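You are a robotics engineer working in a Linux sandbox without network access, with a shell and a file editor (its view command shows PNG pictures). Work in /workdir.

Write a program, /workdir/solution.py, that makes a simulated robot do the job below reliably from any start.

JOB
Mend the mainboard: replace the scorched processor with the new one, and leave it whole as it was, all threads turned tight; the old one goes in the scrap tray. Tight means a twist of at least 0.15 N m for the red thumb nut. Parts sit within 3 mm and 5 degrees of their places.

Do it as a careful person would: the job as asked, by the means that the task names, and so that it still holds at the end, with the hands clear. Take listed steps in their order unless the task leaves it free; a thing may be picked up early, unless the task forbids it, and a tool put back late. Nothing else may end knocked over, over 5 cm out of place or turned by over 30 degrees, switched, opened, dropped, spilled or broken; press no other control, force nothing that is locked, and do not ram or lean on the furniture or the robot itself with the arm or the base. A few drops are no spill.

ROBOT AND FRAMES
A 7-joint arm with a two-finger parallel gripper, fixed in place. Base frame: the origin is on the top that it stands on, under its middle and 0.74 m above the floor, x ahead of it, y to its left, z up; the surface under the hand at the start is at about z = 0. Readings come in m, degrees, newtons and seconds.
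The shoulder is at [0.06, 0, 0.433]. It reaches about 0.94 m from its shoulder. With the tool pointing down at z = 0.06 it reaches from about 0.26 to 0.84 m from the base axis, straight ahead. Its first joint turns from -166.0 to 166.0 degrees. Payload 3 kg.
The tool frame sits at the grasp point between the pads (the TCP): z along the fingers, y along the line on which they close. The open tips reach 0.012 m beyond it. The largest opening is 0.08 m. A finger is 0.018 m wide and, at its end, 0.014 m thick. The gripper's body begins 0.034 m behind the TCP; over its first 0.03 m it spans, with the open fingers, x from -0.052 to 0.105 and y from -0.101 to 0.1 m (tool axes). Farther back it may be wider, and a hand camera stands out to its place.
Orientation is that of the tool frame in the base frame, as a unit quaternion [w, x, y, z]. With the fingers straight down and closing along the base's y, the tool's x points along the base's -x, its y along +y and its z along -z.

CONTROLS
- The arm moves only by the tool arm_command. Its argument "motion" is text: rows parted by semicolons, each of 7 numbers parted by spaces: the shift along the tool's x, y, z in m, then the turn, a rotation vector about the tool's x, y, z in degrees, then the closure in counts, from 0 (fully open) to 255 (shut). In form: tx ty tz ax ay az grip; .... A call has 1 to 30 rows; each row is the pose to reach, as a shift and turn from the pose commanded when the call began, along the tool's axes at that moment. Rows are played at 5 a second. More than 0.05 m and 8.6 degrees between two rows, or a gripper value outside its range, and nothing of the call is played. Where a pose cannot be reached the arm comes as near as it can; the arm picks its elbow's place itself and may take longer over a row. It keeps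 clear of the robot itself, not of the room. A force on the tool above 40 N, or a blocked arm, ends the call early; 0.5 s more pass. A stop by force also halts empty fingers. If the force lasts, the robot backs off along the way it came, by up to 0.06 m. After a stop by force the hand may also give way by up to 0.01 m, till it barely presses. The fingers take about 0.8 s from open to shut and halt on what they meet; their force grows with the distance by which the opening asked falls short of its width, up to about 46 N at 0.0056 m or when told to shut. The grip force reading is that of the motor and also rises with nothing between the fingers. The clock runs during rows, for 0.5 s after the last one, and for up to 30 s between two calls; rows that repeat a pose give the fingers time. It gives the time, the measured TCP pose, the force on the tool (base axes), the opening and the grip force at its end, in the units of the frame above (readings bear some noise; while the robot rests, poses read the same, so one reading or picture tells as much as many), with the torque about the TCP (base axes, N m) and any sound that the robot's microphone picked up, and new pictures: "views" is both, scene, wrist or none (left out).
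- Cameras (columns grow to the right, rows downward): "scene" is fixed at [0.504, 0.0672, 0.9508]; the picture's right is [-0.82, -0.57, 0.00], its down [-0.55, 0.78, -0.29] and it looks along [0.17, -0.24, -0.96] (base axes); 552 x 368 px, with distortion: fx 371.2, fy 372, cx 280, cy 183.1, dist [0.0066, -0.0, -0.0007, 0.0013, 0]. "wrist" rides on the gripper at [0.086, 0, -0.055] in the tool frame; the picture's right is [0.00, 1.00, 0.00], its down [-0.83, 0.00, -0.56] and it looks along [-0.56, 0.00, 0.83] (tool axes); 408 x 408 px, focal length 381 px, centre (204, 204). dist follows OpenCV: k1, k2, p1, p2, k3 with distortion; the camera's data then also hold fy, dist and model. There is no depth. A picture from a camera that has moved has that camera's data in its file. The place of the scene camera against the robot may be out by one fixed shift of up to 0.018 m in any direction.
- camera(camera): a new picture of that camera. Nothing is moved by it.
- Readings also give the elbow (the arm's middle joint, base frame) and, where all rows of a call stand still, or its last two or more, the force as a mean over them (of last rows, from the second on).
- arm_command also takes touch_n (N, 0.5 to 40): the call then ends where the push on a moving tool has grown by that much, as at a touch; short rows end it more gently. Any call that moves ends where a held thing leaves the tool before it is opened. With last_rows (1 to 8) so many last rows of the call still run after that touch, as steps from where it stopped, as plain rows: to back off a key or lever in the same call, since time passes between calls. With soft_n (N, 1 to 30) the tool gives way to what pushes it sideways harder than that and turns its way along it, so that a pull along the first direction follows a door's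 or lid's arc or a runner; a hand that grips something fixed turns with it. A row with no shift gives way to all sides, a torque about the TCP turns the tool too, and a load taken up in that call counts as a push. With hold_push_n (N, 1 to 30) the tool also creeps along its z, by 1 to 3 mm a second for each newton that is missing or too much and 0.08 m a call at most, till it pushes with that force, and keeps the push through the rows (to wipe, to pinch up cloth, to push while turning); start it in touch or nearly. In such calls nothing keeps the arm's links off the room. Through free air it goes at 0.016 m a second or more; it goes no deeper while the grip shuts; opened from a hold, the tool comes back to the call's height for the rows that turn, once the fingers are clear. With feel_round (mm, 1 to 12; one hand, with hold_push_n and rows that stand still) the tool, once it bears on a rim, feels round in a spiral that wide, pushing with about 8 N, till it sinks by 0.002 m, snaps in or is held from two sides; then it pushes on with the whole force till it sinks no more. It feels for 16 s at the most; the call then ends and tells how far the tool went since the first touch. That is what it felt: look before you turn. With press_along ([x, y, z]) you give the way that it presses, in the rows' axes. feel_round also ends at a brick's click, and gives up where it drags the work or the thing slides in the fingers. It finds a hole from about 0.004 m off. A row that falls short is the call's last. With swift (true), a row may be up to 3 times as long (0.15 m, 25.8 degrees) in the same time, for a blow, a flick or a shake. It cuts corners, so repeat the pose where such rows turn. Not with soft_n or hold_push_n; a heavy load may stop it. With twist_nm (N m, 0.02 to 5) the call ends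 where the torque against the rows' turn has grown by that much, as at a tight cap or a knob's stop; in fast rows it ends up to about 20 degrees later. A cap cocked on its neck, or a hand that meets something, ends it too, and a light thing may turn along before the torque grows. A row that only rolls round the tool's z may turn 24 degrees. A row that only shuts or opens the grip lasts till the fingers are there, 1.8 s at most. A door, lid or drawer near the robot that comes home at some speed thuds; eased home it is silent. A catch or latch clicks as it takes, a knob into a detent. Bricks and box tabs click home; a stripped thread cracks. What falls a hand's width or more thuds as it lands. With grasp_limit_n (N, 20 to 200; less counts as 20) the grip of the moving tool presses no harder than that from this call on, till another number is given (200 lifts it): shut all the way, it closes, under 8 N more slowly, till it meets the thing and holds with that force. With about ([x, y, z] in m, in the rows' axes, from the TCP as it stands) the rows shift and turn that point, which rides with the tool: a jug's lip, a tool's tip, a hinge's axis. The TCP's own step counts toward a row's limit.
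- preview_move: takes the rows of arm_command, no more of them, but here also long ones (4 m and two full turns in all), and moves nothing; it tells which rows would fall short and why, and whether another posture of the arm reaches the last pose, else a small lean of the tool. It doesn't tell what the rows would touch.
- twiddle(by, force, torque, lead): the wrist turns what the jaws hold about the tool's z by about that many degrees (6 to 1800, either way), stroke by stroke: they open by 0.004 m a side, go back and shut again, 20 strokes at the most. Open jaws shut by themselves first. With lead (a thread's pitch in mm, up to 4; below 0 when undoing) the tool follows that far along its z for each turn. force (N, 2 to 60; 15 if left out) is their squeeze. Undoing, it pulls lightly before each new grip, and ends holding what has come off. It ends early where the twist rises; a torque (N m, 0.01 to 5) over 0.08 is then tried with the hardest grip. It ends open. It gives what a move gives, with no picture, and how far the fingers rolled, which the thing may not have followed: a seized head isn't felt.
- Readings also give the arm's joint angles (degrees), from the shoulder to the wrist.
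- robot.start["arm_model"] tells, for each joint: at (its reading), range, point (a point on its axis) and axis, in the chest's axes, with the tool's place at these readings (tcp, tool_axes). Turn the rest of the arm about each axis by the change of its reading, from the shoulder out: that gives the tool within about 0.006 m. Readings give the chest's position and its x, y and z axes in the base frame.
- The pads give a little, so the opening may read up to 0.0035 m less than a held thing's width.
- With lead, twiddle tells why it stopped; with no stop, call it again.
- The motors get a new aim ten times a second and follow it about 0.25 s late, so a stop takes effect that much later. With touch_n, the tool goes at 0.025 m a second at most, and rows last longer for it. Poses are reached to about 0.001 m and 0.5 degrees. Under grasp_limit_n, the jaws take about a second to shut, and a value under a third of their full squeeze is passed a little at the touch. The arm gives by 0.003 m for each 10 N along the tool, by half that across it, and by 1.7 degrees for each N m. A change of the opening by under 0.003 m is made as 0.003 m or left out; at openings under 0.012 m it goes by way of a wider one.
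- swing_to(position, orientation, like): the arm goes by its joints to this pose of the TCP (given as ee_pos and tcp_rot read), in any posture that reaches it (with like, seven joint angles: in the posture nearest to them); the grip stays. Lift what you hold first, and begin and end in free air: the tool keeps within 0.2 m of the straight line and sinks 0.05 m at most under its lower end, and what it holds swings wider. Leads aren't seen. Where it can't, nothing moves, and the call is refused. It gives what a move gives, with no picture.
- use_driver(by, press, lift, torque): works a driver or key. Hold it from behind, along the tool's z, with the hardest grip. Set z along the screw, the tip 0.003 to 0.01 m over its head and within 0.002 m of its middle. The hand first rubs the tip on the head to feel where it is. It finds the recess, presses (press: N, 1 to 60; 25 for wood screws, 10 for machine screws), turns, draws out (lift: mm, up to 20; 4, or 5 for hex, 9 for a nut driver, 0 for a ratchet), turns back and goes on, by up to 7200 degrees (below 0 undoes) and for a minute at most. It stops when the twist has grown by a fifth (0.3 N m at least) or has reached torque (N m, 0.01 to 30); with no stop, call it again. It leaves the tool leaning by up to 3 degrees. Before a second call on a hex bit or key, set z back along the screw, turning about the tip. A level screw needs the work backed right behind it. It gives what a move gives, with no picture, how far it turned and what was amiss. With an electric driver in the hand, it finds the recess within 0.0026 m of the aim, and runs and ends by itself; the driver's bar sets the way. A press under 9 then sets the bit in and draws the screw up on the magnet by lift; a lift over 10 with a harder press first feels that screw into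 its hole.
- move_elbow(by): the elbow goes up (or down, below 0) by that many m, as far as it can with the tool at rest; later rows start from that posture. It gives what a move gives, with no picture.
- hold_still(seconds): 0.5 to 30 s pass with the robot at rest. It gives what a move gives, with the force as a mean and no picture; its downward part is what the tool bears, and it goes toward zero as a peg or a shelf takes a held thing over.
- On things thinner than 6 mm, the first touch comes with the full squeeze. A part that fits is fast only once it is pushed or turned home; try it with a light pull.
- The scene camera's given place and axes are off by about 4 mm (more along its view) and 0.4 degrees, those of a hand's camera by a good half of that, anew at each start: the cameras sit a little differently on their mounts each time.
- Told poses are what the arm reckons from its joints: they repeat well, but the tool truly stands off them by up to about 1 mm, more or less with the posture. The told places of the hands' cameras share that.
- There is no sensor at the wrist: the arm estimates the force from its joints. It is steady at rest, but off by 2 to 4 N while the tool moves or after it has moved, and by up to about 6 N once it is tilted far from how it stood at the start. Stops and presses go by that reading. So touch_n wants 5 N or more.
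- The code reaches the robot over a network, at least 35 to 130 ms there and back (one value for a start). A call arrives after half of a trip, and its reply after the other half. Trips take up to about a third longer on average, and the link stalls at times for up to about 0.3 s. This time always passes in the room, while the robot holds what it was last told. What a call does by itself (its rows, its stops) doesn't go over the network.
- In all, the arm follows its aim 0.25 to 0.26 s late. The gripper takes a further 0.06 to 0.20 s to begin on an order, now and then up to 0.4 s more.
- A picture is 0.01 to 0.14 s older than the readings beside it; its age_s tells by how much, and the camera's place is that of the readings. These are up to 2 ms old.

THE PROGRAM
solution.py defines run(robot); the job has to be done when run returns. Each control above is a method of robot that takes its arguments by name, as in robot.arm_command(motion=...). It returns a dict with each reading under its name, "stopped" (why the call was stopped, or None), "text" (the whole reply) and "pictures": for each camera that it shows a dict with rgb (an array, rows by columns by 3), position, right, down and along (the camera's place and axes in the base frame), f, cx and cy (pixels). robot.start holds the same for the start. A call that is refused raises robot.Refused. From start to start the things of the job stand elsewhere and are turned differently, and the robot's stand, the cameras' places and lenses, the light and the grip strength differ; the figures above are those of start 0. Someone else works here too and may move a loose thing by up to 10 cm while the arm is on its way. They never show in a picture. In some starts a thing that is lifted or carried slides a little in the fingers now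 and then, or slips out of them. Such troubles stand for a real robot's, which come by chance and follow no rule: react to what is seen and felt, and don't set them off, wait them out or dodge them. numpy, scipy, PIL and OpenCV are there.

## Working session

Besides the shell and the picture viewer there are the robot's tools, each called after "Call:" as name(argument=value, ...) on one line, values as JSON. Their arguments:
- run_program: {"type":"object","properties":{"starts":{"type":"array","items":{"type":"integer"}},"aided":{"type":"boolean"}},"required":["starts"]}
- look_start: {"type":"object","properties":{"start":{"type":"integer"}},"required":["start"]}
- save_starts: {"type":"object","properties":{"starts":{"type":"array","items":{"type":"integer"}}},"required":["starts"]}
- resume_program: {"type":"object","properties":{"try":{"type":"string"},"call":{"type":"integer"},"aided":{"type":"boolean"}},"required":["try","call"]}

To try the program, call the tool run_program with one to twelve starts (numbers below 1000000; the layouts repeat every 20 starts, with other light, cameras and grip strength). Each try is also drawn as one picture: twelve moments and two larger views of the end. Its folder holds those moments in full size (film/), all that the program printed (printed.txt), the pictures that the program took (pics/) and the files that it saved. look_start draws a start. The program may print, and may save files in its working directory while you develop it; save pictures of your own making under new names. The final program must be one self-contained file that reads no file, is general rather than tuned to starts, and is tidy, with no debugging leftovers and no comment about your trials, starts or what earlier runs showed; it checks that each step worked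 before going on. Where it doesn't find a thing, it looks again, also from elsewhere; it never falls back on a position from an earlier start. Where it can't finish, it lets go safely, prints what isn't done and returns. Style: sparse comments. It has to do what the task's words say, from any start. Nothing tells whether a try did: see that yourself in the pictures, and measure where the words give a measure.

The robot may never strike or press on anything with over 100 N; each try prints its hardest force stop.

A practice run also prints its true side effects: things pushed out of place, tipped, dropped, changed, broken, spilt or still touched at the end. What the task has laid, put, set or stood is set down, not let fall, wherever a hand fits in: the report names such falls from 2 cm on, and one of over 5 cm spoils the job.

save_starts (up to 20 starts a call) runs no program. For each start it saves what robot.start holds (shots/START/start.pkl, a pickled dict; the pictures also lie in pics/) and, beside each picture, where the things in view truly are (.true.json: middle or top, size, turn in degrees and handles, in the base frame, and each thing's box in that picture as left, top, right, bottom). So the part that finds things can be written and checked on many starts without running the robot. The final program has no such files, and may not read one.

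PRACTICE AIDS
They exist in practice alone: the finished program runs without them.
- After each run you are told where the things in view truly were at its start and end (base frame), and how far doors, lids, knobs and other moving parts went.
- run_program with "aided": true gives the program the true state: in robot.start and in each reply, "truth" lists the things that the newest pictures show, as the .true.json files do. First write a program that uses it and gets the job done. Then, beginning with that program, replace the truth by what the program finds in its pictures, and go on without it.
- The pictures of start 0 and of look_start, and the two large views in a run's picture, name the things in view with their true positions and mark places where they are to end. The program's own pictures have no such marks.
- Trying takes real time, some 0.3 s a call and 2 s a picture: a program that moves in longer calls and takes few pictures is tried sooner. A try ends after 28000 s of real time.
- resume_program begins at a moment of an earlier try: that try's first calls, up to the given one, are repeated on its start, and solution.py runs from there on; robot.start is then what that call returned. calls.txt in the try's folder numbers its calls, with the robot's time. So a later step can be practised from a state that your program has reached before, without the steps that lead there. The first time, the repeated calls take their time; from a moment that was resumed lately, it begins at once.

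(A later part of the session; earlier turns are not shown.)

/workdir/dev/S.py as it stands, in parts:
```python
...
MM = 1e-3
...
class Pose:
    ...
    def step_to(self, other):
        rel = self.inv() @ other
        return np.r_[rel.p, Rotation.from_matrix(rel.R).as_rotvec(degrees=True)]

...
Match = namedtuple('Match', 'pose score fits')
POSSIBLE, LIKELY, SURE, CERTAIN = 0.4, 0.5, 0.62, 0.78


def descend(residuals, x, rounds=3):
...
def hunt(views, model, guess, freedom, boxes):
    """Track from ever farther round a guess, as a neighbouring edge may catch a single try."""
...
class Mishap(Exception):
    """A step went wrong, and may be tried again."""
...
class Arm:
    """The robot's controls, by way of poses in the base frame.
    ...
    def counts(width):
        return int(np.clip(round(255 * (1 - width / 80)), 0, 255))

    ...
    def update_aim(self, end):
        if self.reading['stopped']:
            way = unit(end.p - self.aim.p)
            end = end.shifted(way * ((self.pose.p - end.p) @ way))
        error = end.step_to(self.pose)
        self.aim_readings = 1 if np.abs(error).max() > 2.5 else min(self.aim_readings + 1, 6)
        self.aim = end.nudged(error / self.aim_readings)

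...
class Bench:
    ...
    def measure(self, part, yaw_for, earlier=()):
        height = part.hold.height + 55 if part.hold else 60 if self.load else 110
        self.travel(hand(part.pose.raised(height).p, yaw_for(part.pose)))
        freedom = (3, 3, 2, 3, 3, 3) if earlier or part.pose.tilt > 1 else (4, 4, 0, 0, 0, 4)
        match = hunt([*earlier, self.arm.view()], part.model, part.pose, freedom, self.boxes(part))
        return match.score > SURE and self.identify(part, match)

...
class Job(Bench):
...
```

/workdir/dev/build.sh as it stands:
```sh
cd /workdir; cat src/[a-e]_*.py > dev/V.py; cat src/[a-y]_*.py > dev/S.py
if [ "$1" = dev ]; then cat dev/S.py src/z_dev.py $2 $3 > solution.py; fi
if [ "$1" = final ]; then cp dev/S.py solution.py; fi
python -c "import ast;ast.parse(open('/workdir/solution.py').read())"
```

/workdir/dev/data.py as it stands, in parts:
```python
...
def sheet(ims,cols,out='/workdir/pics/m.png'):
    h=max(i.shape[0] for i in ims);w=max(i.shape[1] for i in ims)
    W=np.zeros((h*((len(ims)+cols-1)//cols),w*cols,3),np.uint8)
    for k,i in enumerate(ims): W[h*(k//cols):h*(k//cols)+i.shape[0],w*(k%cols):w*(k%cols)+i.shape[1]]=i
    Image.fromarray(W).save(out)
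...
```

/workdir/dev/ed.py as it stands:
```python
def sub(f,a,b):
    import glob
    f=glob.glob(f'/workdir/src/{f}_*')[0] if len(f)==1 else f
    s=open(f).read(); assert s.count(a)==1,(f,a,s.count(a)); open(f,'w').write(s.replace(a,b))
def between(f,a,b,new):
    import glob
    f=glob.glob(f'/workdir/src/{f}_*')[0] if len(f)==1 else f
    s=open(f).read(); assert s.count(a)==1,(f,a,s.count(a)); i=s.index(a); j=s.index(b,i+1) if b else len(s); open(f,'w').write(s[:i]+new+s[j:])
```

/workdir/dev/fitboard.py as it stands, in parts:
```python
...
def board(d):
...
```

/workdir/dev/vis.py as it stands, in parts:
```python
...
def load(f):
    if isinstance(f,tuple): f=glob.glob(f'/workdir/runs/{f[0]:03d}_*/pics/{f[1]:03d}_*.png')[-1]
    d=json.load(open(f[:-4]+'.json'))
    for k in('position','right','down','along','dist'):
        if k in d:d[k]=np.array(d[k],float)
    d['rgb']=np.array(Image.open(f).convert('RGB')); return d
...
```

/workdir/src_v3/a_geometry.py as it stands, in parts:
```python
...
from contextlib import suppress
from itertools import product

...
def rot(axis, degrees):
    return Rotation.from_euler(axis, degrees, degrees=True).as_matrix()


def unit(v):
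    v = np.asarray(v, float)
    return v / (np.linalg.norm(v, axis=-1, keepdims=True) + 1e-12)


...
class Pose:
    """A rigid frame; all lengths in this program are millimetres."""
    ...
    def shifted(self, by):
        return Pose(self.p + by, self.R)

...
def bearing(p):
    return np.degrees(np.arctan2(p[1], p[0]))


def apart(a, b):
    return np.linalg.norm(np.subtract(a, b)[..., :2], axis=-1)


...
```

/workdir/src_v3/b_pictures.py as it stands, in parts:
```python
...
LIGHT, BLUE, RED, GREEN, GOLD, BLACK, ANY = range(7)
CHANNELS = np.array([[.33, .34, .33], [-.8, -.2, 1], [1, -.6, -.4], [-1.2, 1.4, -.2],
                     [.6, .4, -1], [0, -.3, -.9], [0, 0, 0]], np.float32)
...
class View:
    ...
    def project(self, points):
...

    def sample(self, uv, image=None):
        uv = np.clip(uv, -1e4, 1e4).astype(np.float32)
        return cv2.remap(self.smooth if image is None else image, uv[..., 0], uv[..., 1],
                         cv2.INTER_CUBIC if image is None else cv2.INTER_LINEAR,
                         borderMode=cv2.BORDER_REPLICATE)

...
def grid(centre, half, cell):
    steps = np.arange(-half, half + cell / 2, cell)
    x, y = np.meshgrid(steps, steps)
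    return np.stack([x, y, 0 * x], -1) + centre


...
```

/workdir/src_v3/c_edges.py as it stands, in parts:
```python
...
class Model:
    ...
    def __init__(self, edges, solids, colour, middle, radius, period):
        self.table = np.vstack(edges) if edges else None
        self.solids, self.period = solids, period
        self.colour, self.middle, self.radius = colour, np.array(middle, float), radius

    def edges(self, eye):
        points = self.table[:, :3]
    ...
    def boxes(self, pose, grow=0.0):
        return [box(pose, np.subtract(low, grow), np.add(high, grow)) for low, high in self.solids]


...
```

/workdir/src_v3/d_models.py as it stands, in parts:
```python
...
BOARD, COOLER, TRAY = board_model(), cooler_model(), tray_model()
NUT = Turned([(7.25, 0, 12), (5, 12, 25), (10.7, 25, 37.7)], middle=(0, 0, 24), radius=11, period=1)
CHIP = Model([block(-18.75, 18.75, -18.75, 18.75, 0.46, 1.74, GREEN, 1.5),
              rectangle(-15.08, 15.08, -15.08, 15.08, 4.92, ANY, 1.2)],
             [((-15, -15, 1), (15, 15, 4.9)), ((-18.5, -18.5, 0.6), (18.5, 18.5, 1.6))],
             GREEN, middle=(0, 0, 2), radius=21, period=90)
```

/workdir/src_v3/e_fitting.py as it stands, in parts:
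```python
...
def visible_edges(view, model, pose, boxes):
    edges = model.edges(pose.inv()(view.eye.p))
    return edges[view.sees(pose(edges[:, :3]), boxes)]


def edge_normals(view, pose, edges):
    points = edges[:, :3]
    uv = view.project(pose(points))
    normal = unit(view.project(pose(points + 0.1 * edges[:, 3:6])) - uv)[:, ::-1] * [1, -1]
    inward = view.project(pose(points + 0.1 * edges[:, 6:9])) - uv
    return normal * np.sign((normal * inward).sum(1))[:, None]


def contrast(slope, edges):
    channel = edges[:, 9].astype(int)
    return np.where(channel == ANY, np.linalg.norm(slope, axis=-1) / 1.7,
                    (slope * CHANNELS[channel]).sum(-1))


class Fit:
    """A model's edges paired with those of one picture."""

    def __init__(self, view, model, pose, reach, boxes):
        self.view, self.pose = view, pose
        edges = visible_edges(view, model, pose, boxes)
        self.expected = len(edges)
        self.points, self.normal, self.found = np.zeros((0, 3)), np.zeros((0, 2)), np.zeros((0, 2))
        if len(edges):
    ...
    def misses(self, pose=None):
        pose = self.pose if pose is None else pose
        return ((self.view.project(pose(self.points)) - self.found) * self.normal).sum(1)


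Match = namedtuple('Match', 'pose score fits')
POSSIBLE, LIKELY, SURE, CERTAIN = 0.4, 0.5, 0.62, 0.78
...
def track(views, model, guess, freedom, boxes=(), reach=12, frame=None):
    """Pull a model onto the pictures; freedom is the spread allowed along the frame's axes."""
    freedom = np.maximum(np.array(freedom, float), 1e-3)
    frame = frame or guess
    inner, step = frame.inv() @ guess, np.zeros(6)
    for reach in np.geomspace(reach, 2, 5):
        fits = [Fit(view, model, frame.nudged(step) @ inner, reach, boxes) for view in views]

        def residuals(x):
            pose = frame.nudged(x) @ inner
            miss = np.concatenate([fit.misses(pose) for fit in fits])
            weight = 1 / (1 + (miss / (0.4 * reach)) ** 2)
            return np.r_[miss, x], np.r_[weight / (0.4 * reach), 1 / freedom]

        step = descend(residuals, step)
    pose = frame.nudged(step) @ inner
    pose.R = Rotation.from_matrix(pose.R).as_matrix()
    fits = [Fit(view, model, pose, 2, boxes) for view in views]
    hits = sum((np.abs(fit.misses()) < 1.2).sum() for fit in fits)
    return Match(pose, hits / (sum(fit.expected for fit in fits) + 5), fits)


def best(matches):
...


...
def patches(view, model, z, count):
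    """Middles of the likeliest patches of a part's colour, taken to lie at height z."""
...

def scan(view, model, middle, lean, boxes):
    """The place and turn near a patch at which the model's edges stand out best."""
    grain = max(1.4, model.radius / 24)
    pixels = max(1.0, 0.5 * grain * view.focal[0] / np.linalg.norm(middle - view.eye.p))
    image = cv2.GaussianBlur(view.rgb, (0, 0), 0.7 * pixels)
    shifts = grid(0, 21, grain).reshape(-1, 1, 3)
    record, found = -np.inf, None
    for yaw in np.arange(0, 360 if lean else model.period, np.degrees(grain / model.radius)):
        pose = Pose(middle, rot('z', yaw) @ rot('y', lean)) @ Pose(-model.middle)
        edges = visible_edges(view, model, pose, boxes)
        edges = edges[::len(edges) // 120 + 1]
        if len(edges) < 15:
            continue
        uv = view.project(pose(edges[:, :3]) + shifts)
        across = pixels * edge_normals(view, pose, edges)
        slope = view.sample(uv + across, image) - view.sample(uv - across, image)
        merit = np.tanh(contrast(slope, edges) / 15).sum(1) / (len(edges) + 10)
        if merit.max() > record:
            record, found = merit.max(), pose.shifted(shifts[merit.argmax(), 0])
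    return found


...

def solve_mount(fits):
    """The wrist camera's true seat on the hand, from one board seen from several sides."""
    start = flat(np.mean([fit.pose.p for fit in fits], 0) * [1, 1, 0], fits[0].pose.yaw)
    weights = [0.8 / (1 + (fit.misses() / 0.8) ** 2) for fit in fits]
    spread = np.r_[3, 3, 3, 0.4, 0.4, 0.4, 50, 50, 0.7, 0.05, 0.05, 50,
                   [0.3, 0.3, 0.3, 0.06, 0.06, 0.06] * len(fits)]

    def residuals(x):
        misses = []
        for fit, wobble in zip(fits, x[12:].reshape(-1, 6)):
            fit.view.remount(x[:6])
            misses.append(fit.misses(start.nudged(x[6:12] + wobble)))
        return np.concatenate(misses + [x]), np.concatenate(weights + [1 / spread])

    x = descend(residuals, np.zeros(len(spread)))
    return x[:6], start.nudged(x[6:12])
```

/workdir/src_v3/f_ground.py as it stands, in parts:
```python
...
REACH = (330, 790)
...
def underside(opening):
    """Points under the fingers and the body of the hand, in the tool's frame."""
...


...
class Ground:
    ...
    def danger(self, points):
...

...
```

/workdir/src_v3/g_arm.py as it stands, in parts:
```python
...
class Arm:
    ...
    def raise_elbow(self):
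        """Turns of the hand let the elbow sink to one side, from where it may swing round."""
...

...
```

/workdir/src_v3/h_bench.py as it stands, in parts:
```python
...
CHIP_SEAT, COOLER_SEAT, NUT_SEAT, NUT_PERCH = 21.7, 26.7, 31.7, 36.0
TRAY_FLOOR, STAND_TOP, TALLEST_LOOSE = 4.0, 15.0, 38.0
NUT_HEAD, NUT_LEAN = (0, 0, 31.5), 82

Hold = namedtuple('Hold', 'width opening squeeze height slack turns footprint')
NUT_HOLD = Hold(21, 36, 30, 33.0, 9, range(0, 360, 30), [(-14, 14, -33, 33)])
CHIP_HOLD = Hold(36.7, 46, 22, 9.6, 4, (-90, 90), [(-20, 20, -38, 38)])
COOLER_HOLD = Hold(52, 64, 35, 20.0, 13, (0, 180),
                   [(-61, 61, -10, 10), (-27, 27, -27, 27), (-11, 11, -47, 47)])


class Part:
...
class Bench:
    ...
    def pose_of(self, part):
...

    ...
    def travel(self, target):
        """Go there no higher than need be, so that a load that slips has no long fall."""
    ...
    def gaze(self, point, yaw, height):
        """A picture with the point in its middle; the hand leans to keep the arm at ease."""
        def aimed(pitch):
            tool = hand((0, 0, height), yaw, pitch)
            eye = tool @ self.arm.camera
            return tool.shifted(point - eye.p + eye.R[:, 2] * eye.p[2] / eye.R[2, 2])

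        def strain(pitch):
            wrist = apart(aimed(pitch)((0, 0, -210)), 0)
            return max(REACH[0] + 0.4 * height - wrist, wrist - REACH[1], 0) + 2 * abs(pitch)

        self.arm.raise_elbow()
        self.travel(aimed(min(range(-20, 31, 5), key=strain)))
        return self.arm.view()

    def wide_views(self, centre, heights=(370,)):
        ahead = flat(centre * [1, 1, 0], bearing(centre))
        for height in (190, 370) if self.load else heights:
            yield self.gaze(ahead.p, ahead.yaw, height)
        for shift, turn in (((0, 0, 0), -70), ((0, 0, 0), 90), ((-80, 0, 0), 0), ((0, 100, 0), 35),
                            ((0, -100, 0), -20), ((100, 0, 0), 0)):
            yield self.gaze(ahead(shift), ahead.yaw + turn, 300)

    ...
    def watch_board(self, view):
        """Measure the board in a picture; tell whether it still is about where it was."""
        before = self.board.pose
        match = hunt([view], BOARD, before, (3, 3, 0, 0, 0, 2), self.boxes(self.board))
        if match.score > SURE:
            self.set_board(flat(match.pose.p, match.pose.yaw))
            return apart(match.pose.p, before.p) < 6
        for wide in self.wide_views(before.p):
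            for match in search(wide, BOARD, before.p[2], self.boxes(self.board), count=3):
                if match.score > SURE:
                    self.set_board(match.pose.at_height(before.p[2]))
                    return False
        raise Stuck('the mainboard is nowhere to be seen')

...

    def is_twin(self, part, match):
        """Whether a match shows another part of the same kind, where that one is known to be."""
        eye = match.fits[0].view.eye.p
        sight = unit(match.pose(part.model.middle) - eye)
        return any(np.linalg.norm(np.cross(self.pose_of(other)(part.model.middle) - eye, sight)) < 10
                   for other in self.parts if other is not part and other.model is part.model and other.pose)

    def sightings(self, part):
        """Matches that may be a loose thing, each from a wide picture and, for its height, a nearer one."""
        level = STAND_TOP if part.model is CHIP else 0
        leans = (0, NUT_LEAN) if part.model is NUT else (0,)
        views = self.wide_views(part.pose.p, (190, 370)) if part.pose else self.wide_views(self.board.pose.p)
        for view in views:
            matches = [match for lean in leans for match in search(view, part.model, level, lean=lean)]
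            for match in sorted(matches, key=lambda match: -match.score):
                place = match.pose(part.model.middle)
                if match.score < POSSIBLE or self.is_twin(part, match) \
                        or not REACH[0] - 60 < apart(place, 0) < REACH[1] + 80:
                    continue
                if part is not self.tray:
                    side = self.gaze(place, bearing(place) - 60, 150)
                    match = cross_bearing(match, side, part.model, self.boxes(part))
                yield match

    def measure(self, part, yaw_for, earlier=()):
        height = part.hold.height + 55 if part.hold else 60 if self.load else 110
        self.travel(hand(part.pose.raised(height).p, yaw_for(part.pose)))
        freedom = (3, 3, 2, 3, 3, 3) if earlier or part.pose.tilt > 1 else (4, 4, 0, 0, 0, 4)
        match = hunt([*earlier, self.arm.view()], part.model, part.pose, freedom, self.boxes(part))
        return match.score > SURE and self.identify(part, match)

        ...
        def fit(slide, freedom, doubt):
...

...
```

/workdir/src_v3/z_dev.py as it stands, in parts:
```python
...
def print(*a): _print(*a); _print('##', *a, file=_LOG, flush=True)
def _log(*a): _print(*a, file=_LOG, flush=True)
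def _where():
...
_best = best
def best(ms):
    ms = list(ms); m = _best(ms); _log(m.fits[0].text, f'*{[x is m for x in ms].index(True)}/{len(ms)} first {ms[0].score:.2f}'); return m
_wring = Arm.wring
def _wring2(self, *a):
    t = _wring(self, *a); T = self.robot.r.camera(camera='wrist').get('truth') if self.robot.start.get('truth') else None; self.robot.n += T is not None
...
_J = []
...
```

```bash
cd /workdir/dev; cat > e30.py <<'E'
from ed import *
between('e','def contrast(','class Fit:','''def contrast(slope, edges):
    channel = edges[:, 9].astype(int)
    return np.where(channel == ANY, np.sqrt(np.einsum('...c,...c', slope, slope)) / 1.7,
                    np.einsum('...c,...c', slope, CHANNELS[channel]))


''')
between('e','def scan(','def solve_mount(','''def scan(view, model, middle, attitudes, boxes):
    """The place near a patch, and the attitude, at which the model's edges stand out best."""
    pixels = max(1.0, 0.5 * model.grain * view.focal[0] / np.linalg.norm(middle - view.eye.p))
    image = cv2.GaussianBlur(view.rgb, (0, 0), 0.7 * pixels)
    shifts = grid(0, 21, model.grain).reshape(-1, 1, 3)
    slides = view.project(middle + shifts) - view.project(middle)
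    record, found = -np.inf, None
    for attitude in attitudes:
        pose = Pose(middle, attitude) @ Pose(-model.middle)
        edges = visible_edges(view, model, pose, boxes)
        edges = edges[::len(edges) // 120 + 1]
        if len(edges) < 15:
            continue
        uv = view.project(pose(edges[:, :3])) + slides
        across = pixels * edge_normals(view, pose, edges)
        slope = view.sample(uv + across, image) - view.sample(uv - across, image)
        merit = np.tanh(contrast(slope, edges) / 15).sum(1) / (len(edges) + 10)
        if merit.max() > record:
            record, found = merit.max(), pose.shifted(shifts[merit.argmax(), 0])
    return found


def search(view, model, level=0.0, lean=0.0, boxes=(), count=4):
    """Matches of a part that rests at about that level and lean, anywhere in the picture, best first."""
    yaws = np.arange(0, 360 if lean else model.period, np.degrees(model.grain / model.radius))
    leans = [rot('y', lean) @ rot('z', spin) for spin in range(0, model.period if lean else 1, 30)]
    freedom = (8, 8, 8, 8, 8, 5) if lean else (5, 5, 0.5, 0, 0, 5)
    matches = []
    for middle in patches(view, model, level + (leans[0] @ model.middle)[2], count):
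        poses = [scan(view, model, middle, [rot('z', yaw) @ each for yaw in yaws], boxes) for each in leans]
        if any(poses):
            matches.append(best(track([view], model, pose, freedom, boxes, 4, Pose(pose(model.middle)))
                                for pose in poses if pose))
    return ranked(matches)


def cross_bearing(sighting, view, model, boxes):
    """Settle how high a sighted part lies, by a second picture from another side."""
    first = sighting.fits[0].view
    middle = sighting.pose(model.middle)
    ray = (middle - first.eye.p) / (middle - first.eye.p)[2]
    shifts = [ray * (z - sighting.pose.p[2]) for z in np.arange(-2, 65, 3)]
    match = best(track([view], model, sighting.pose.shifted(shift), (4, 4, 1, 2, 2, 4), boxes, 6,
                       Pose(middle + shift)) for shift in shifts)
    return track([first, view], model, match.pose, (3, 3, 3, 4, 4, 3), boxes, 4)


''')
sub('e','''    hits = sum((np.abs(fit.misses()) < 1.2).sum() for fit in fits)
    return Match(pose, hits / (sum(fit.expected for fit in fits) + 5), fits)
''','''    return Match(pose, min((np.abs(fit.misses()) < 1.2).sum() / (fit.expected + 5) for fit in fits), fits)


def ranked(matches):
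    return sorted(matches, key=lambda match: -match.score)
''')
sub('c','''        self.colour, self.middle, self.radius = colour, np.array(middle, float), radius
''','''        self.colour, self.middle, self.radius = colour, np.array(middle, float), radius
        self.grain = max(1.4, radius / 24)
''')
sub('h','search(wide, BOARD, before.p[2], self.boxes(self.board), count=3)','search(wide, BOARD, before.p[2], boxes=self.boxes(self.board), count=3)')
sub('d','''             GREEN, middle=(0, 0, 2), radius=21, period=90)
''','''             GREEN, middle=(0, 0, 2), radius=21, period=90)
''')
sub('h','''NUT_HEAD, NUT_LEAN = (0, 0, 31.5), 82
''','''NUT_HEAD, NUT_LEAN = (0, 0, 31.5), 82
OVERHEAD = 300

# The levels and leans at which a loose thing is looked for, the likeliest first.
RESTS = {TRAY: [(0, 0)],
         CHIP: [(STAND_TOP, 0), (15, 20), (15, 40)],
         COOLER: [(0, 0), (COOLER_SEAT, 0), (15, 15), (18, 30)],
         NUT: [(0, 0), (8, NUT_LEAN), (15, 50), (30, 110)]}
''')
between('h','    def sightings(','    def measure(','''    def candidates(self, part, view):
        matches = []
        for level, lean in RESTS[part.model]:
            matches += [match for match in search(view, part.model, level, lean)
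                        if match.score > POSSIBLE and not self.is_twin(part, match)
                        and REACH[0] - 60 < apart(match.pose.p, 0) < REACH[1] + 80]
            if any(match.score > CERTAIN for match in matches):
                break
        return ranked(matches)[:3]

    def sightings(self, part):
        """Matches that may be a loose thing, each from a wide picture and, for its height, a nearer one."""
        views = self.wide_views(part.pose.p, (190, 370)) if part.pose else self.wide_views(self.board.pose.p)
        for view in views:
            for match in self.candidates(part, view):
                if part is not self.tray:
                    place = match.pose(part.model.middle)
                    side = self.gaze(place, bearing(place) - 60, 150)
                    match = cross_bearing(match, side, part.model, self.boxes(part))
                yield match

''')
sub('h','''        self.arm.raise_elbow()
        self.travel(aimed(min(range(-20, 31, 5), key=strain)))
        return self.arm.view()
''','''        tool = aimed(min(range(-20, 31, 5), key=strain))
        if height < OVERHEAD and self.ground.danger(tool(underside(self.arm.width))) > height / 3:
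            return self.gaze(point, yaw, OVERHEAD)
        self.arm.raise_elbow()
        self.travel(tool)
        return self.arm.view()
''')
sub('h','ahead.yaw + turn, 300)','ahead.yaw + turn, OVERHEAD)')
E
python e30.py; sh build.sh; grep -h "fit cross_bearing\|fit search" ../runs/015_start{21,25,26,31,32,33}/log.txt | cut -c1-110 | head -70
```

```text
      fit search BOARD 0.97/384 [ 582.45 -265.79    0.12] y0.06 tl0.0 d [-0.62 -1.25  0.12  0.    0.    0.06]
      fit search BOARD 0.95/380 [ 581.47 -254.16   -0.45] y0.03 tl0.0 d [ 0.38 -1.16 -0.45  0.   -0.    0.03]
      fit search NUT 0.66/101 [ 644.72 -312.83    0.19] y-0.01 tl0.0 d [-1.68  0.87  0.19 -0.    0.   -0.01]
      fit search NUT 0.56/117 [ 637.64 -309.29    7.73] y-28.77 tl82.0 d [-0.4   0.61  0.07  0.   -0.   -4.21]
      fit cross_bearing NUT 0.95/98 [ 627.55 -308.31   20.22] y-0.01 tl1.3 d [-3.09 -2.37  1.22  1.32 -0.22 -0
      fit cross_bearing NUT 0.53/98 [ 627.63 -307.65   21.03] y-0.01 tl1.5 d [ 0.08  0.68  0.79  0.19 -0.07 -0
      fit search TRAY 0.71/80 [499.32 -98.94   0.31] y86.62 tl0.0 d [ 0.9   0.14  0.31 -0.   -0.    0.68]
      fit search CHIP 0.90/192 [675.97 -84.39  14.94] y0.07 tl0.0 d [ 0.53  0.53 -0.06  0.    0.   -3.75]
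      fit cross_bearing CHIP 0.97/192 [675.87 -85.2   13.92] y0.10 tl0.1 d [-1.58 -1.15  0.92 -0.04 -0.09  0.0
      fit cross_bearing CHIP 0.94/192 [675.55 -84.4   15.16] y0.04 tl0.8 d [-0.32  0.8   1.25  0.46  0.74 -0.0
      fit search CHIP 0.93/192 [674.62 -85.36  14.44] y-0.32 tl0.0 d [ 1.19  0.74 -0.56  0.    0.   -0.32]
      fit cross_bearing CHIP 0.97/192 [674.71 -86.9   12.63] y0.02 tl1.2 d [-3.12 -1.08  2.63 -0.98 -0.61  0.3
      fit cross_bearing CHIP 0.97/192 [674.08 -85.33  15.01] y-0.26 tl1.0 d [-0.6   1.53  2.41  0.93  1.6  -0.
      fit search BOARD 0.97/385 [ 637.8  -256.87   -0.27] y0.50 tl0.0 d [-0.15 -0.29 -0.27  0.   -0.    0.5 ]
      fit search BOARD 0.95/377 [ 632.98 -250.78   -2.14] y0.02 tl0.0 d [ 1.72  0.06 -2.14  0.    0.    0.02]
      fit search TRAY 0.94/80 [579.7  -79.56  -0.19] y1.11 tl0.0 d [-0.05 -0.94 -0.19 -0.    0.    1.11]
      fit search CHIP 0.92/192 [725.65 -85.34  14.97] y-0.01 tl0.0 d [ 1.32 -0.02 -0.03  0.   -0.   -3.83]
      fit search CHIP 0.92/192 [574.06 -82.23  14.51] y1.53 tl0.0 d [ 1.01  0.16 -0.49 -0.    0.    1.53]
      fit cross_bearing CHIP 0.97/192 [726.01 -86.85  12.37] y0.08 tl0.7 d [-4.08 -2.25  2.37 -0.6  -0.44  0.1
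      fit cross_bearing CHIP 0.96/192 [725.31 -85.28  14.84] y-0.04 tl0.9 d [-0.69  1.55  2.5   0.79  1.3  -0.
      fit search BOARD 0.95/385 [ 529.91 -247.19   -0.07] y0.13 tl0.0 d [ 0.02  0.02 -0.07  0.    0.    0.13]
      fit search BOARD 0.95/380 [ 533.03 -255.73    0.94] y0.09 tl0.0 d [-1.08  1.34  0.94 -0.   -0.    0.09]
      fit search TRAY 0.47/80 [520.88 -75.76  -0.09] y166.07 tl0.0 d [ 0.26 -0.83 -0.09  0.    0.   -1.04]
      fit search TRAY 0.92/59 [518.88 -75.14   0.22] y166.06 tl0.0 d [-0.79 -0.49  0.22 -0.    0.   -1.06]
      fit search CHIP 0.92/192 [626.16 -84.38  14.89] y-0.04 tl0.0 d [ 0.4  -0.03 -0.11  0.    0.   -0.04]
      fit cross_bearing CHIP 0.97/192 [625.15 -83.63  16.39] y-0.09 tl0.8 d [ 1.72  1.53 -2.61  0.45  0.67 -0.
      fit cross_bearing CHIP 0.96/192 [625.48 -84.39  15.28] y0.07 tl0.9 d [ 0.34 -0.77 -1.1  -0.35  0.2   0.1
      fit search BOARD 0.95/385 [ 619.18 -344.98   -0.45] y-0.36 tl0.0 d [-1.04  0.4  -0.45  0.   -0.    1.54]
      fit search BOARD 0.91/377 [ 627.6 -352.6    0.1] y-0.25 tl0.0 d [-0.17 -1.11  0.1   0.   -0.   -0.25]
      fit search TRAY 0.71/80 [ 522.06 -177.41    0.16] y167.00 tl0.0 d [-1.05 -0.5   0.16 -0.    0.   -0.12]
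      fit search CHIP 0.92/192 [ 724.94 -184.66   14.95] y-0.09 tl0.0 d [ 0.07 -0.21 -0.05  0.    0.   -0.09]
      fit cross_bearing CHIP 0.97/192 [ 724.85 -185.52   14.1 ] y-0.05 tl0.3 d [-1.75 -1.    1.1  -0.31 -0.04 
      fit cross_bearing CHIP 0.95/192 [ 724.61 -184.72   15.3 ] y-0.07 tl0.4 d [-0.23  0.8   1.2   0.48  0.42 
      fit search BOARD 0.95/387 [ 574.82 -309.98    0.12] y0.03 tl0.0 d [-0.61 -0.09  0.12  0.    0.    1.93]
      fit search BOARD 0.95/381 [ 583.87 -307.41   -0.84] y-0.09 tl0.0 d [-0.84  0.06 -0.84  0.   -0.   -0.09]
      fit search NUT 0.91/97 [ 587.66 -399.62   -0.21] y8.28 tl0.0 d [-0.88  0.41 -0.21 -0.   -0.    8.28]
      fit search NUT 0.50/100 [ 657.03 -302.67    0.07] y-0.00 tl0.0 d [ 0.48 -0.45  0.07 -0.    0.   -0.  ]
      fit search NUT 0.67/70 [ 628.04 -622.78   -0.04] y0.00 tl0.0 d [ 0.47 -1.36 -0.04 -0.   -0.    0.  ]
      fit search NUT 0.58/116 [ 580.69 -395.59    7.66] y-32.71 tl82.0 d [-0.17  0.25 -0.    0.    0.   -0.86]
      fit search NUT 0.63/114 [ 647.67 -303.56    7.67] y7.39 tl82.0 d [ 0.62 -0.07  0.01  0.   -0.    0.1 ]
      fit search NUT 0.64/64 [ 623.69 -614.79    7.64] y-61.40 tl82.0 d [-0.84 -1.62 -0.02 -0.    0.    6.91]
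      fit search NUT 0.52/68 [ 627.54 -613.66    7.66] y-73.13 tl82.0 d [ 0.47 -0.21  0.   -0.    0.    2.47]
      fit cross_bearing NUT 0.95/96 [ 587.48 -401.61   -2.87] y8.30 tl0.2 d [-1.32 -1.16 -0.87 -0.22 -0.08  0.
      fit cross_bearing NUT 0.94/94 [ 587.81 -399.94   -0.25] y3.40 tl1.1 d [ 0.57  1.59  2.63 -0.8  -0.36 -4.
      fit search TRAY 0.94/80 [ 545.18 -142.14   -0.19] y15.06 tl0.0 d [-0.72 -0.54 -0.19 -0.    0.    0.73]
      fit search CHIP 0.93/192 [ 675.49 -135.76   14.91] y89.78 tl0.0 d [-0.79 -0.2  -0.09  0.    0.    1.93]
      fit cross_bearing CHIP 0.97/192 [ 675.05 -136.29   13.78] y89.89 tl0.6 d [-1.86 -0.75  0.78 -0.63 -0.04 
      fit cross_bearing CHIP 0.93/192 [ 674.84 -135.66   14.83] y89.77 tl1.2 d [ 0.62  0.21  1.05  1.1  -0.11 
      fit search BOARD 0.94/386 [ 623.02 -264.9    -0.44] y-0.26 tl0.0 d [-0.32 -0.1  -0.44  0.    0.   -0.26]
      fit search BOARD 0.94/377 [ 627.89 -252.22   -0.76] y-0.01 tl0.0 d [-0.14 -1.13 -0.76  0.   -0.   -0.01]
      fit search TRAY 0.91/80 [618.82 -85.4   -0.6 ] y53.50 tl0.0 d [-0.85  0.35 -0.6  -0.    0.    0.98]
      fit search CHIP 0.91/192 [725.73 -86.21  15.  ] y0.05 tl0.0 d [ 1.32  0.97  0.    0.    0.   -3.77]
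      fit search CHIP 0.92/192 [612.81 -87.54  14.57] y52.43 tl0.0 d [ 0.44  0.47 -0.43 -0.    0.   -1.04]
      fit search CHIP 0.59/192 [ 678.82 -234.98   15.05] y91.12 tl0.0 d [-0.07  1.16  0.05 -0.    0.    3.27]
      fit cross_bearing CHIP 0.97/192 [724.99 -86.82  13.8 ] y-0.04 tl0.2 d [-2.54 -0.91  0.8  -0.07 -0.21 -0.
      fit cross_bearing CHIP 0.94/192 [724.68 -86.06  15.11] y-0.11 tl0.8 d [-0.31  0.75  1.31  0.41  0.99 -0.
```

```bash
cd /workdir; sed -n 120,146p runs/015_start21/log.txt | cut -c1-170; cd dev; cat > t20.py <<'E'
import S, data, numpy as np, sys
V=data.views(S,sys.argv[1],'')
ims=[]
import cv2
for k in map(int,sys.argv[2:]):
    im=V[k].rgb.astype(np.uint8).copy(); cv2.putText(im,str(k),(5,20),0,.7,(255,0,255),2); ims.append(im)
data.sheet(ims,min(3,len(ims)))
E
python t20.py 015_start21 78 80 82
```

```text
75 t466 remove_nut>park>set_down>travel  [ 626.6 -313.2   82.5] y57.0 tl0.3 F[-0.5, 2.8, -0.4] Tz-0.04 w1.6/0.1 q3,7 10,-77 stopped in row 21: the held thing left the too
## Mishap: the part slipped out of the fingers
76 t467 recover>jaws  [ 627.  -313.1   82.7] y57.0 tl0.4 F[-0.9, 3.2, -0.5] Tz0.02 w36.0/0.1 q3,7 10,-77 
77 t471 remove_nut>get_hold_of>pick>locate>sightings>wide_views>gaze>travel  [ 555.1 -277.2  190. ] y-26.6 tl0.2 F[0.2, 0.8, -1.6] Tz-0.16 w36.0/0.0 q3,7 -5,-5 
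78 PIC wrist remove_nut>get_hold_of>pick>locate>sightings>wide_views>gaze>view
      T red thumb nut [ 627. -305.   45.] 85.0 0 [0.026, 0.064]
      fit search NUT 0.66/101 [ 644.72 -312.83    0.19] y-0.01 tl0.0 d [-1.68  0.87  0.19 -0.    0.   -0.01]
      fit search NUT 0.56/117 [ 637.64 -309.29    7.73] y-28.77 tl82.0 d [-0.4   0.61  0.07  0.   -0.   -4.21]
79 t475 remove_nut>get_hold_of>pick>locate>sightings>gaze>travel  [ 642.  -260.   174.5] y-85.9 tl0.3 F[-0.1, 2.3, -0.9] Tz-0.04 w36.0/0.1 q3,7 -15,52 
80 PIC wrist remove_nut>get_hold_of>pick>locate>sightings>gaze>view
      fit cross_bearing NUT 0.95/98 [ 627.55 -308.31   20.22] y-0.01 tl1.3 d [-3.09 -2.37  1.22  1.32 -0.22 -0.  ] *7/23 first 0.02
      fit cross_bearing NUT 0.53/98 [ 627.63 -307.65   21.03] y-0.01 tl1.5 d [ 0.08  0.68  0.79  0.19 -0.07 -0.  ]
81 t480 remove_nut>get_hold_of>pick>locate>measure>travel  [ 628.  -307.4  109.2] y-0.1 tl0.3 F[0.0, 0.5, -1.1] Tz-0.21 w36.0/0.1 q3,7 2,-27 
82 PIC wrist remove_nut>get_hold_of>pick>locate>measure>view
      fit measure NUT 0.92/98 [ 627.9  -305.51   24.92] y1.09 tl0.0 d [ 0.26  2.14  3.9   0.01 -0.03  1.1 ] *0/1 first 0.92
83 t481 remove_nut>get_hold_of>pick>close_on  [ 628.  -305.1   87.9] y1.3 tl0.2 F[0.0, 0.9, 0.0] Tz-0.01 w36.0/0.1 q3,7 2,-27 
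84 t483 remove_nut>get_hold_of>pick>close_on>feel {'touch_n': 7} [ 628.3 -305.5   70.9] y1.3 tl0.2 F[-0.8, 2.0, -0.6] Tz0.02 w36.0/0.0 q3,7 2,-27 
85 t486 remove_nut>get_hold_of>pick>close_on>feel {'touch_n': 5} [ 628.  -304.9   57.4] y1.3 tl0.2 F[-0.7, 1.7, 0.0] Tz-0.08 w36.0/0.3 q3,7 2,-27 
86 t488 remove_nut>get_hold_of>pick>take>grasp {'grasp_limit_n': 30} [ 628.  -304.9   57.5] y1.3 tl0.1 F[-0.6, 1.7, 0.0] Tz-0.08 w21.2/27.6 q3,7 2,-27 
87 t490 remove_nut>get_hold_of>pick>take>rise {'touch_n': 12} [ 627.4 -305.1   72.9] y1.3 tl0.1 F[-0.1, 2.0, -2.0] Tz-0.15 w21.2/27.5 q3,7 2,-27 
88 t494 remove_nut>park>set_down>travel  [ 622.4 -376.1   75.6] y-90.2 tl0.2 F[-1.4, 2.1, -1.1] Tz-0.18 w21.2/27.5 q3,7 -15,44 
89 PIC wrist remove_nut>park>set_down>view
      T red thumb nut [ 622. -376.   63.] -6.0 0 [0.044, 0.082]
      fit watch_load NUT 0.92/61 [ 622.39 -376.33   43.99] y-90.32 tl0.3 d [ 0.   -0.53 -2.97  0.    0.03 -0.  ] grip [ 0.13 -0.53 31.6 ] *1/20 first 0.79
90 t495 remove_nut>park>set_down  [ 622.7 -376.6   75.4] y-90.2 tl0.3 F[-0.9, 3.1, -1.8] Tz-0.16 w21.2/27.7 q3,7 -15,44 
91 t497 remove_nut>park>set_down>feel {'touch_n': 7} [ 623.2 -376.3   44.5] y-90.2 tl0.2 F[1.0, 1.8, 0.3] Tz0.0 w21.2/27.5 q3,7 -14,44 
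92 t501 remove_nut>park>set_down>feel {'touch_n': 5} [ 624.2 -376.4   32. ] y-90.2 tl0.3 F[-0.1, 2.5, 0.2] Tz-0.03 w21.2/27.8 q3,7 -14,44 stopped in row 18: TOUCH now lie
```

View /workdir/pics/m.png

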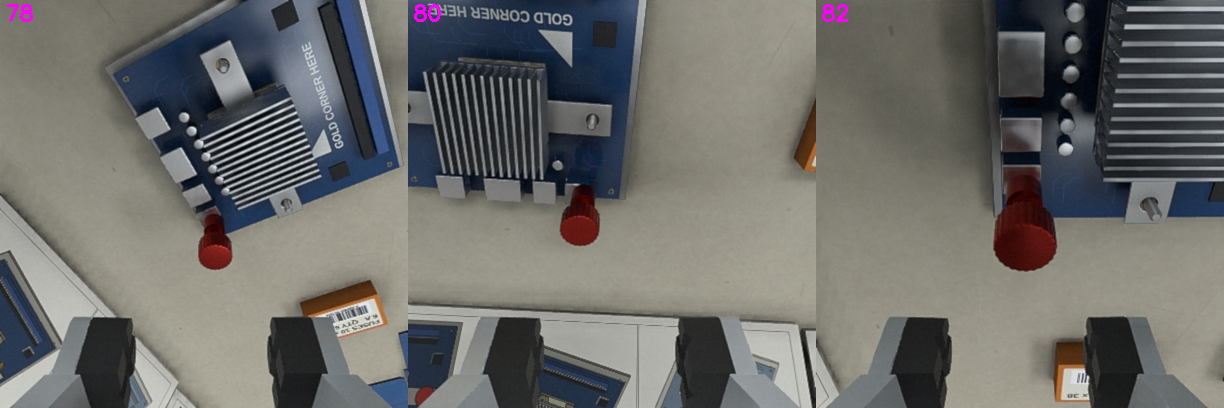

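```bash
cd /workdir/dev; cat > e31.py <<'E'
from ed import *
between('e','''    match = best(track([view], model, sighting.pose.shifted(shift)''','def solve_mount(','''    match = best(track([first, view], model, sighting.pose.shifted(shift), LOOSE, boxes, 6, Pose(middle + shift))
                 for shift in shifts)
    return hunt([first, view], model, match.pose, LOOSE, boxes)


''')
sub('e','''POSSIBLE, LIKELY, SURE, CERTAIN = 0.4, 0.5, 0.62, 0.78
''','''POSSIBLE, LIKELY, SURE, CERTAIN = 0.4, 0.5, 0.62, 0.78
LOOSE = (3, 3, 3, 4, 4, 3)
''')
sub('h','freedom = (3, 3, 2, 3, 3, 3) if','freedom = LOOSE if')
sub('z',"""m = _best(ms); _log(m.fits[0].text, f'*{[x is m for x in ms].index(True)}/{len(ms)} first {ms[0].score:.2f}'); return m""","""m = _best(ms)
    if m.score > 0.45 or 'fit search' not in m.fits[0].text: _log(m.fits[0].text, f'*{[x is m for x in ms].index(True)}/{len(ms)} first {ms[0].score:.2f}')
    return m""")
E
python e31.py; cat > x_drop.py <<'E'

_play = Arm.play
_D = dict(rng=None, left={})
_DROPS = {'first nut': 2, 'second nut': 2, 'cooler': 3, 'scorched processor': 2, 'new processor': 2}
_LAST = 7
def _setup(spy):
    _D['rng'] = np.random.default_rng(int(np.asarray(spy.start['pictures']['wrist']['rgb']).sum()))
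    _D['left'] = dict(_DROPS)
def _play2(self, path, **options):
    job = _J[0]; rng = _D['rng']
    if job.load and self.held_width and len(path) > 3 and 'touch_n' not in options and _D['left'].get(job.load.name) and rng.random() < 0.75 and 'travel' in _where() and 'stand_up' not in _where():
        _D['left'][job.load.name] -= 1
        k = rng.integers(1, len(path))
        path = (path + [path[-1]] * 3)[:k + 3]
        shut = [255] * k + [self.counts(self.width + 12)] * 3
        rows = [self.aim.step_to(pose) * [MM, MM, MM, 1, 1, 1] for pose in path]
        self.reading = self.robot.arm_command(motion='; '.join(' '.join(f'{v:.5f}' for v in row) + f' {c}' for row, c in zip(rows, shut)))
        self.update_aim(path[-1]); self.held_width = None
        raise Mishap('FORCED DROP ' + job.load.name)
    return _play(self, path, **options)
Arm.play = _play2
_steps = Job.steps
Job.steps = lambda self: _steps(self)[:_LAST]
E
sh build.sh dev x_drop.py; cat > t23.py <<'E'
import S, data, numpy as np, time
from S import *
np.set_printoptions(suppress=True, precision=1, linewidth=200)
def show(t,m): print('  ',t,f'{m.score:.2f}',m.pose.p,f'{m.pose.yaw:.0f} {m.pose.tilt:.0f}')
for run,model,pairs in (('015_start50',COOLER,((98,100),(102,105),(111,114),(119,122))),('015_start21',NUT,((78,80),)),('015_start38',NUT,((204,206),))):
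  V=data.views(S,run,'gaze|measure')
  for a,b in pairs:
    print(run,a); ms=[]; t=time.time()
    for level,lean in RESTS[model]:
        ms+=search(V[a],model,level,lean)
        if any(m.score>CERTAIN for m in ms): break
    print(time.time()-t)
    for m in ranked(ms)[:3]:
        show('s',m); show('  x',cross_bearing(m,V[b],model,[]))
    print(time.time()-t)
E
python t23.py
```

```text
015_start50 98
25.055416107177734
   s 0.77 [ 528.1 -275.3   18.4] -27 20
     x 0.90 [ 523.8 -273.4   28.6] -29 18
   s 0.65 [ 524.8 -273.9   19.6] -24 26
     x 0.59 [ 523.7 -273.3   24.7] -27 18
   s 0.51 [ 516.2 -285.7   26.7] 160 0
     x 0.51 [ 520.6 -281.8   26.4] 160 2
29.472962141036987
015_start50 102
25.56580376625061
   s 0.95 [ 524.2 -273.4   27.8] -29 18
     x 0.91 [ 523.8 -273.3   28.5] -29 17
   s 0.66 [ 522.4 -277.5   26.7] 155 0
     x 0.55 [ 521.8 -274.6   28.2] 153 4
   s 0.55 [ 686.8 -100.9    6.3] -70 14
     x 0.00 [693.4 -99.9  -1.6] -70 14
29.382571935653687
015_start50 111
25.75201654434204
   s 0.88 [ 523.8 -272.1   29.5] -29 13
     x 0.84 [ 523.9 -272.5   29.4] -29 17
   s 0.75 [ 522.  -276.1   26.8] 151 0
     x 0.84 [ 523.9 -272.5   29.4] 151 17
   s 0.71 [ 328.4 -593.5   20.5] -50 10
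     x 0.00 [ 308.7 -634.4    0. ] -54 8
28.617729663848877
015_start50 119
4.25710129737854
   s 0.80 [ 524.6 -272.7   26.9] 153 0
     x 0.85 [ 524.4 -273.    28.8] 152 17
   s 0.59 [ 517.4 -268.4    0. ] 159 0
     x 0.53 [ 516.3 -287.4   19.7] 156 6
   s 0.35 [ 678.6 -262.4    0. ] 90 0
     x 0.08 [ 659.2 -295.9   37.1] 90 3
8.490394115447998
015_start21 78
2.386791467666626
   s 0.66 [ 630.8 -306.    19.1] -28 88
     x 0.30 [ 600.1 -294.4   67.1] -22 109
   s 0.58 [ 670.7 -317.8   12.9] 169 46
     x 0.30 [ 647.5 -310.5   32.8] 166 39
   s 0.53 [ 627.2 -304.8   27. ] -24 106
     x 0.22 [ 627.5 -308.5   34.3] -22 109
7.868942499160767
015_start38 204
1.5010430812835693
   s 0.96 [ 651.3 -413.8   -0.5] 14 79
     x 0.87 [ 644.7 -411.1    6.9] 14 82
   s 0.67 [ 595.3 -294.     0. ] -0 0
     x 0.58 [ 577.6 -297.8   32.1] -0 0
   s 0.61 [ 585.  -296.2   12.4] 11 82
     x 0.34 [ 561.3 -300.    53.7] 14 83
6.319318532943726cat: x_drop.py: No such file or directory
```

```bash
cd /workdir/dev; cat > e32.py <<'E'
from ed import *
sub('h',"NUT: [(0, 0), (8, NUT_LEAN), (15, 50), (30, 110)]}","NUT: [(0, 0), (10, NUT_LEAN), (22, 0), (50, 0), (18, 50), (40, 110)]}")
between('h','    def is_twin(','    def measure(','''    def candidates(self, part, view):
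        """What may be the part in a picture, leaving out its twin where that is known to be."""
        model, matches = part.model, []
        twins = [self.pose_of(other)(model.middle) for other in self.parts
                 if other is not part and other.model is model and other.pose]
        for level, lean in RESTS[model]:
            matches += [match for match in search(view, model, level, lean)
                        if match.score > POSSIBLE and REACH[0] - 60 < apart(match.pose.p, 0) < REACH[1] + 80
                        and all(view.gap(match.pose(model.middle), twin) > 10 for twin in twins)]
            if any(match.score > CERTAIN for match in matches):
                break
        return ranked(matches)

    def sightings(self, part):
        """Matches that may be a loose thing, each from a wide picture and, for its height, a nearer one."""
        model = part.model
        views = self.wide_views(part.pose.p, (190, 370)) if part.pose else self.wide_views(self.board.pose.p)
        for view in views:
            matches = self.candidates(part, view)
            while matches and model is not TRAY:
                place = matches[0].pose(model.middle)
                alike = [view.gap(match.pose(model.middle), place) < model.radius + 5 for match in matches]
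                side = self.gaze(place, bearing(place) - 60, 150)
                yield best(cross_bearing(match, side, model, self.boxes(part)) for match in compress(matches, alike))
                matches = list(compress(matches, np.invert(alike)))
            yield from matches

''')
sub('a','import product','import compress, product')
sub('b','''    def sample(self, uv''','''    def gap(self, point, other):
        """How far beside the line of sight to a point another one lies."""
        return np.linalg.norm(np.cross(other - self.eye.p, unit(point - self.eye.p)))

    def sample(self, uv''')
E
python e32.py; sh build.sh dev dev/x_drop.py
```

```text
(no output)
```

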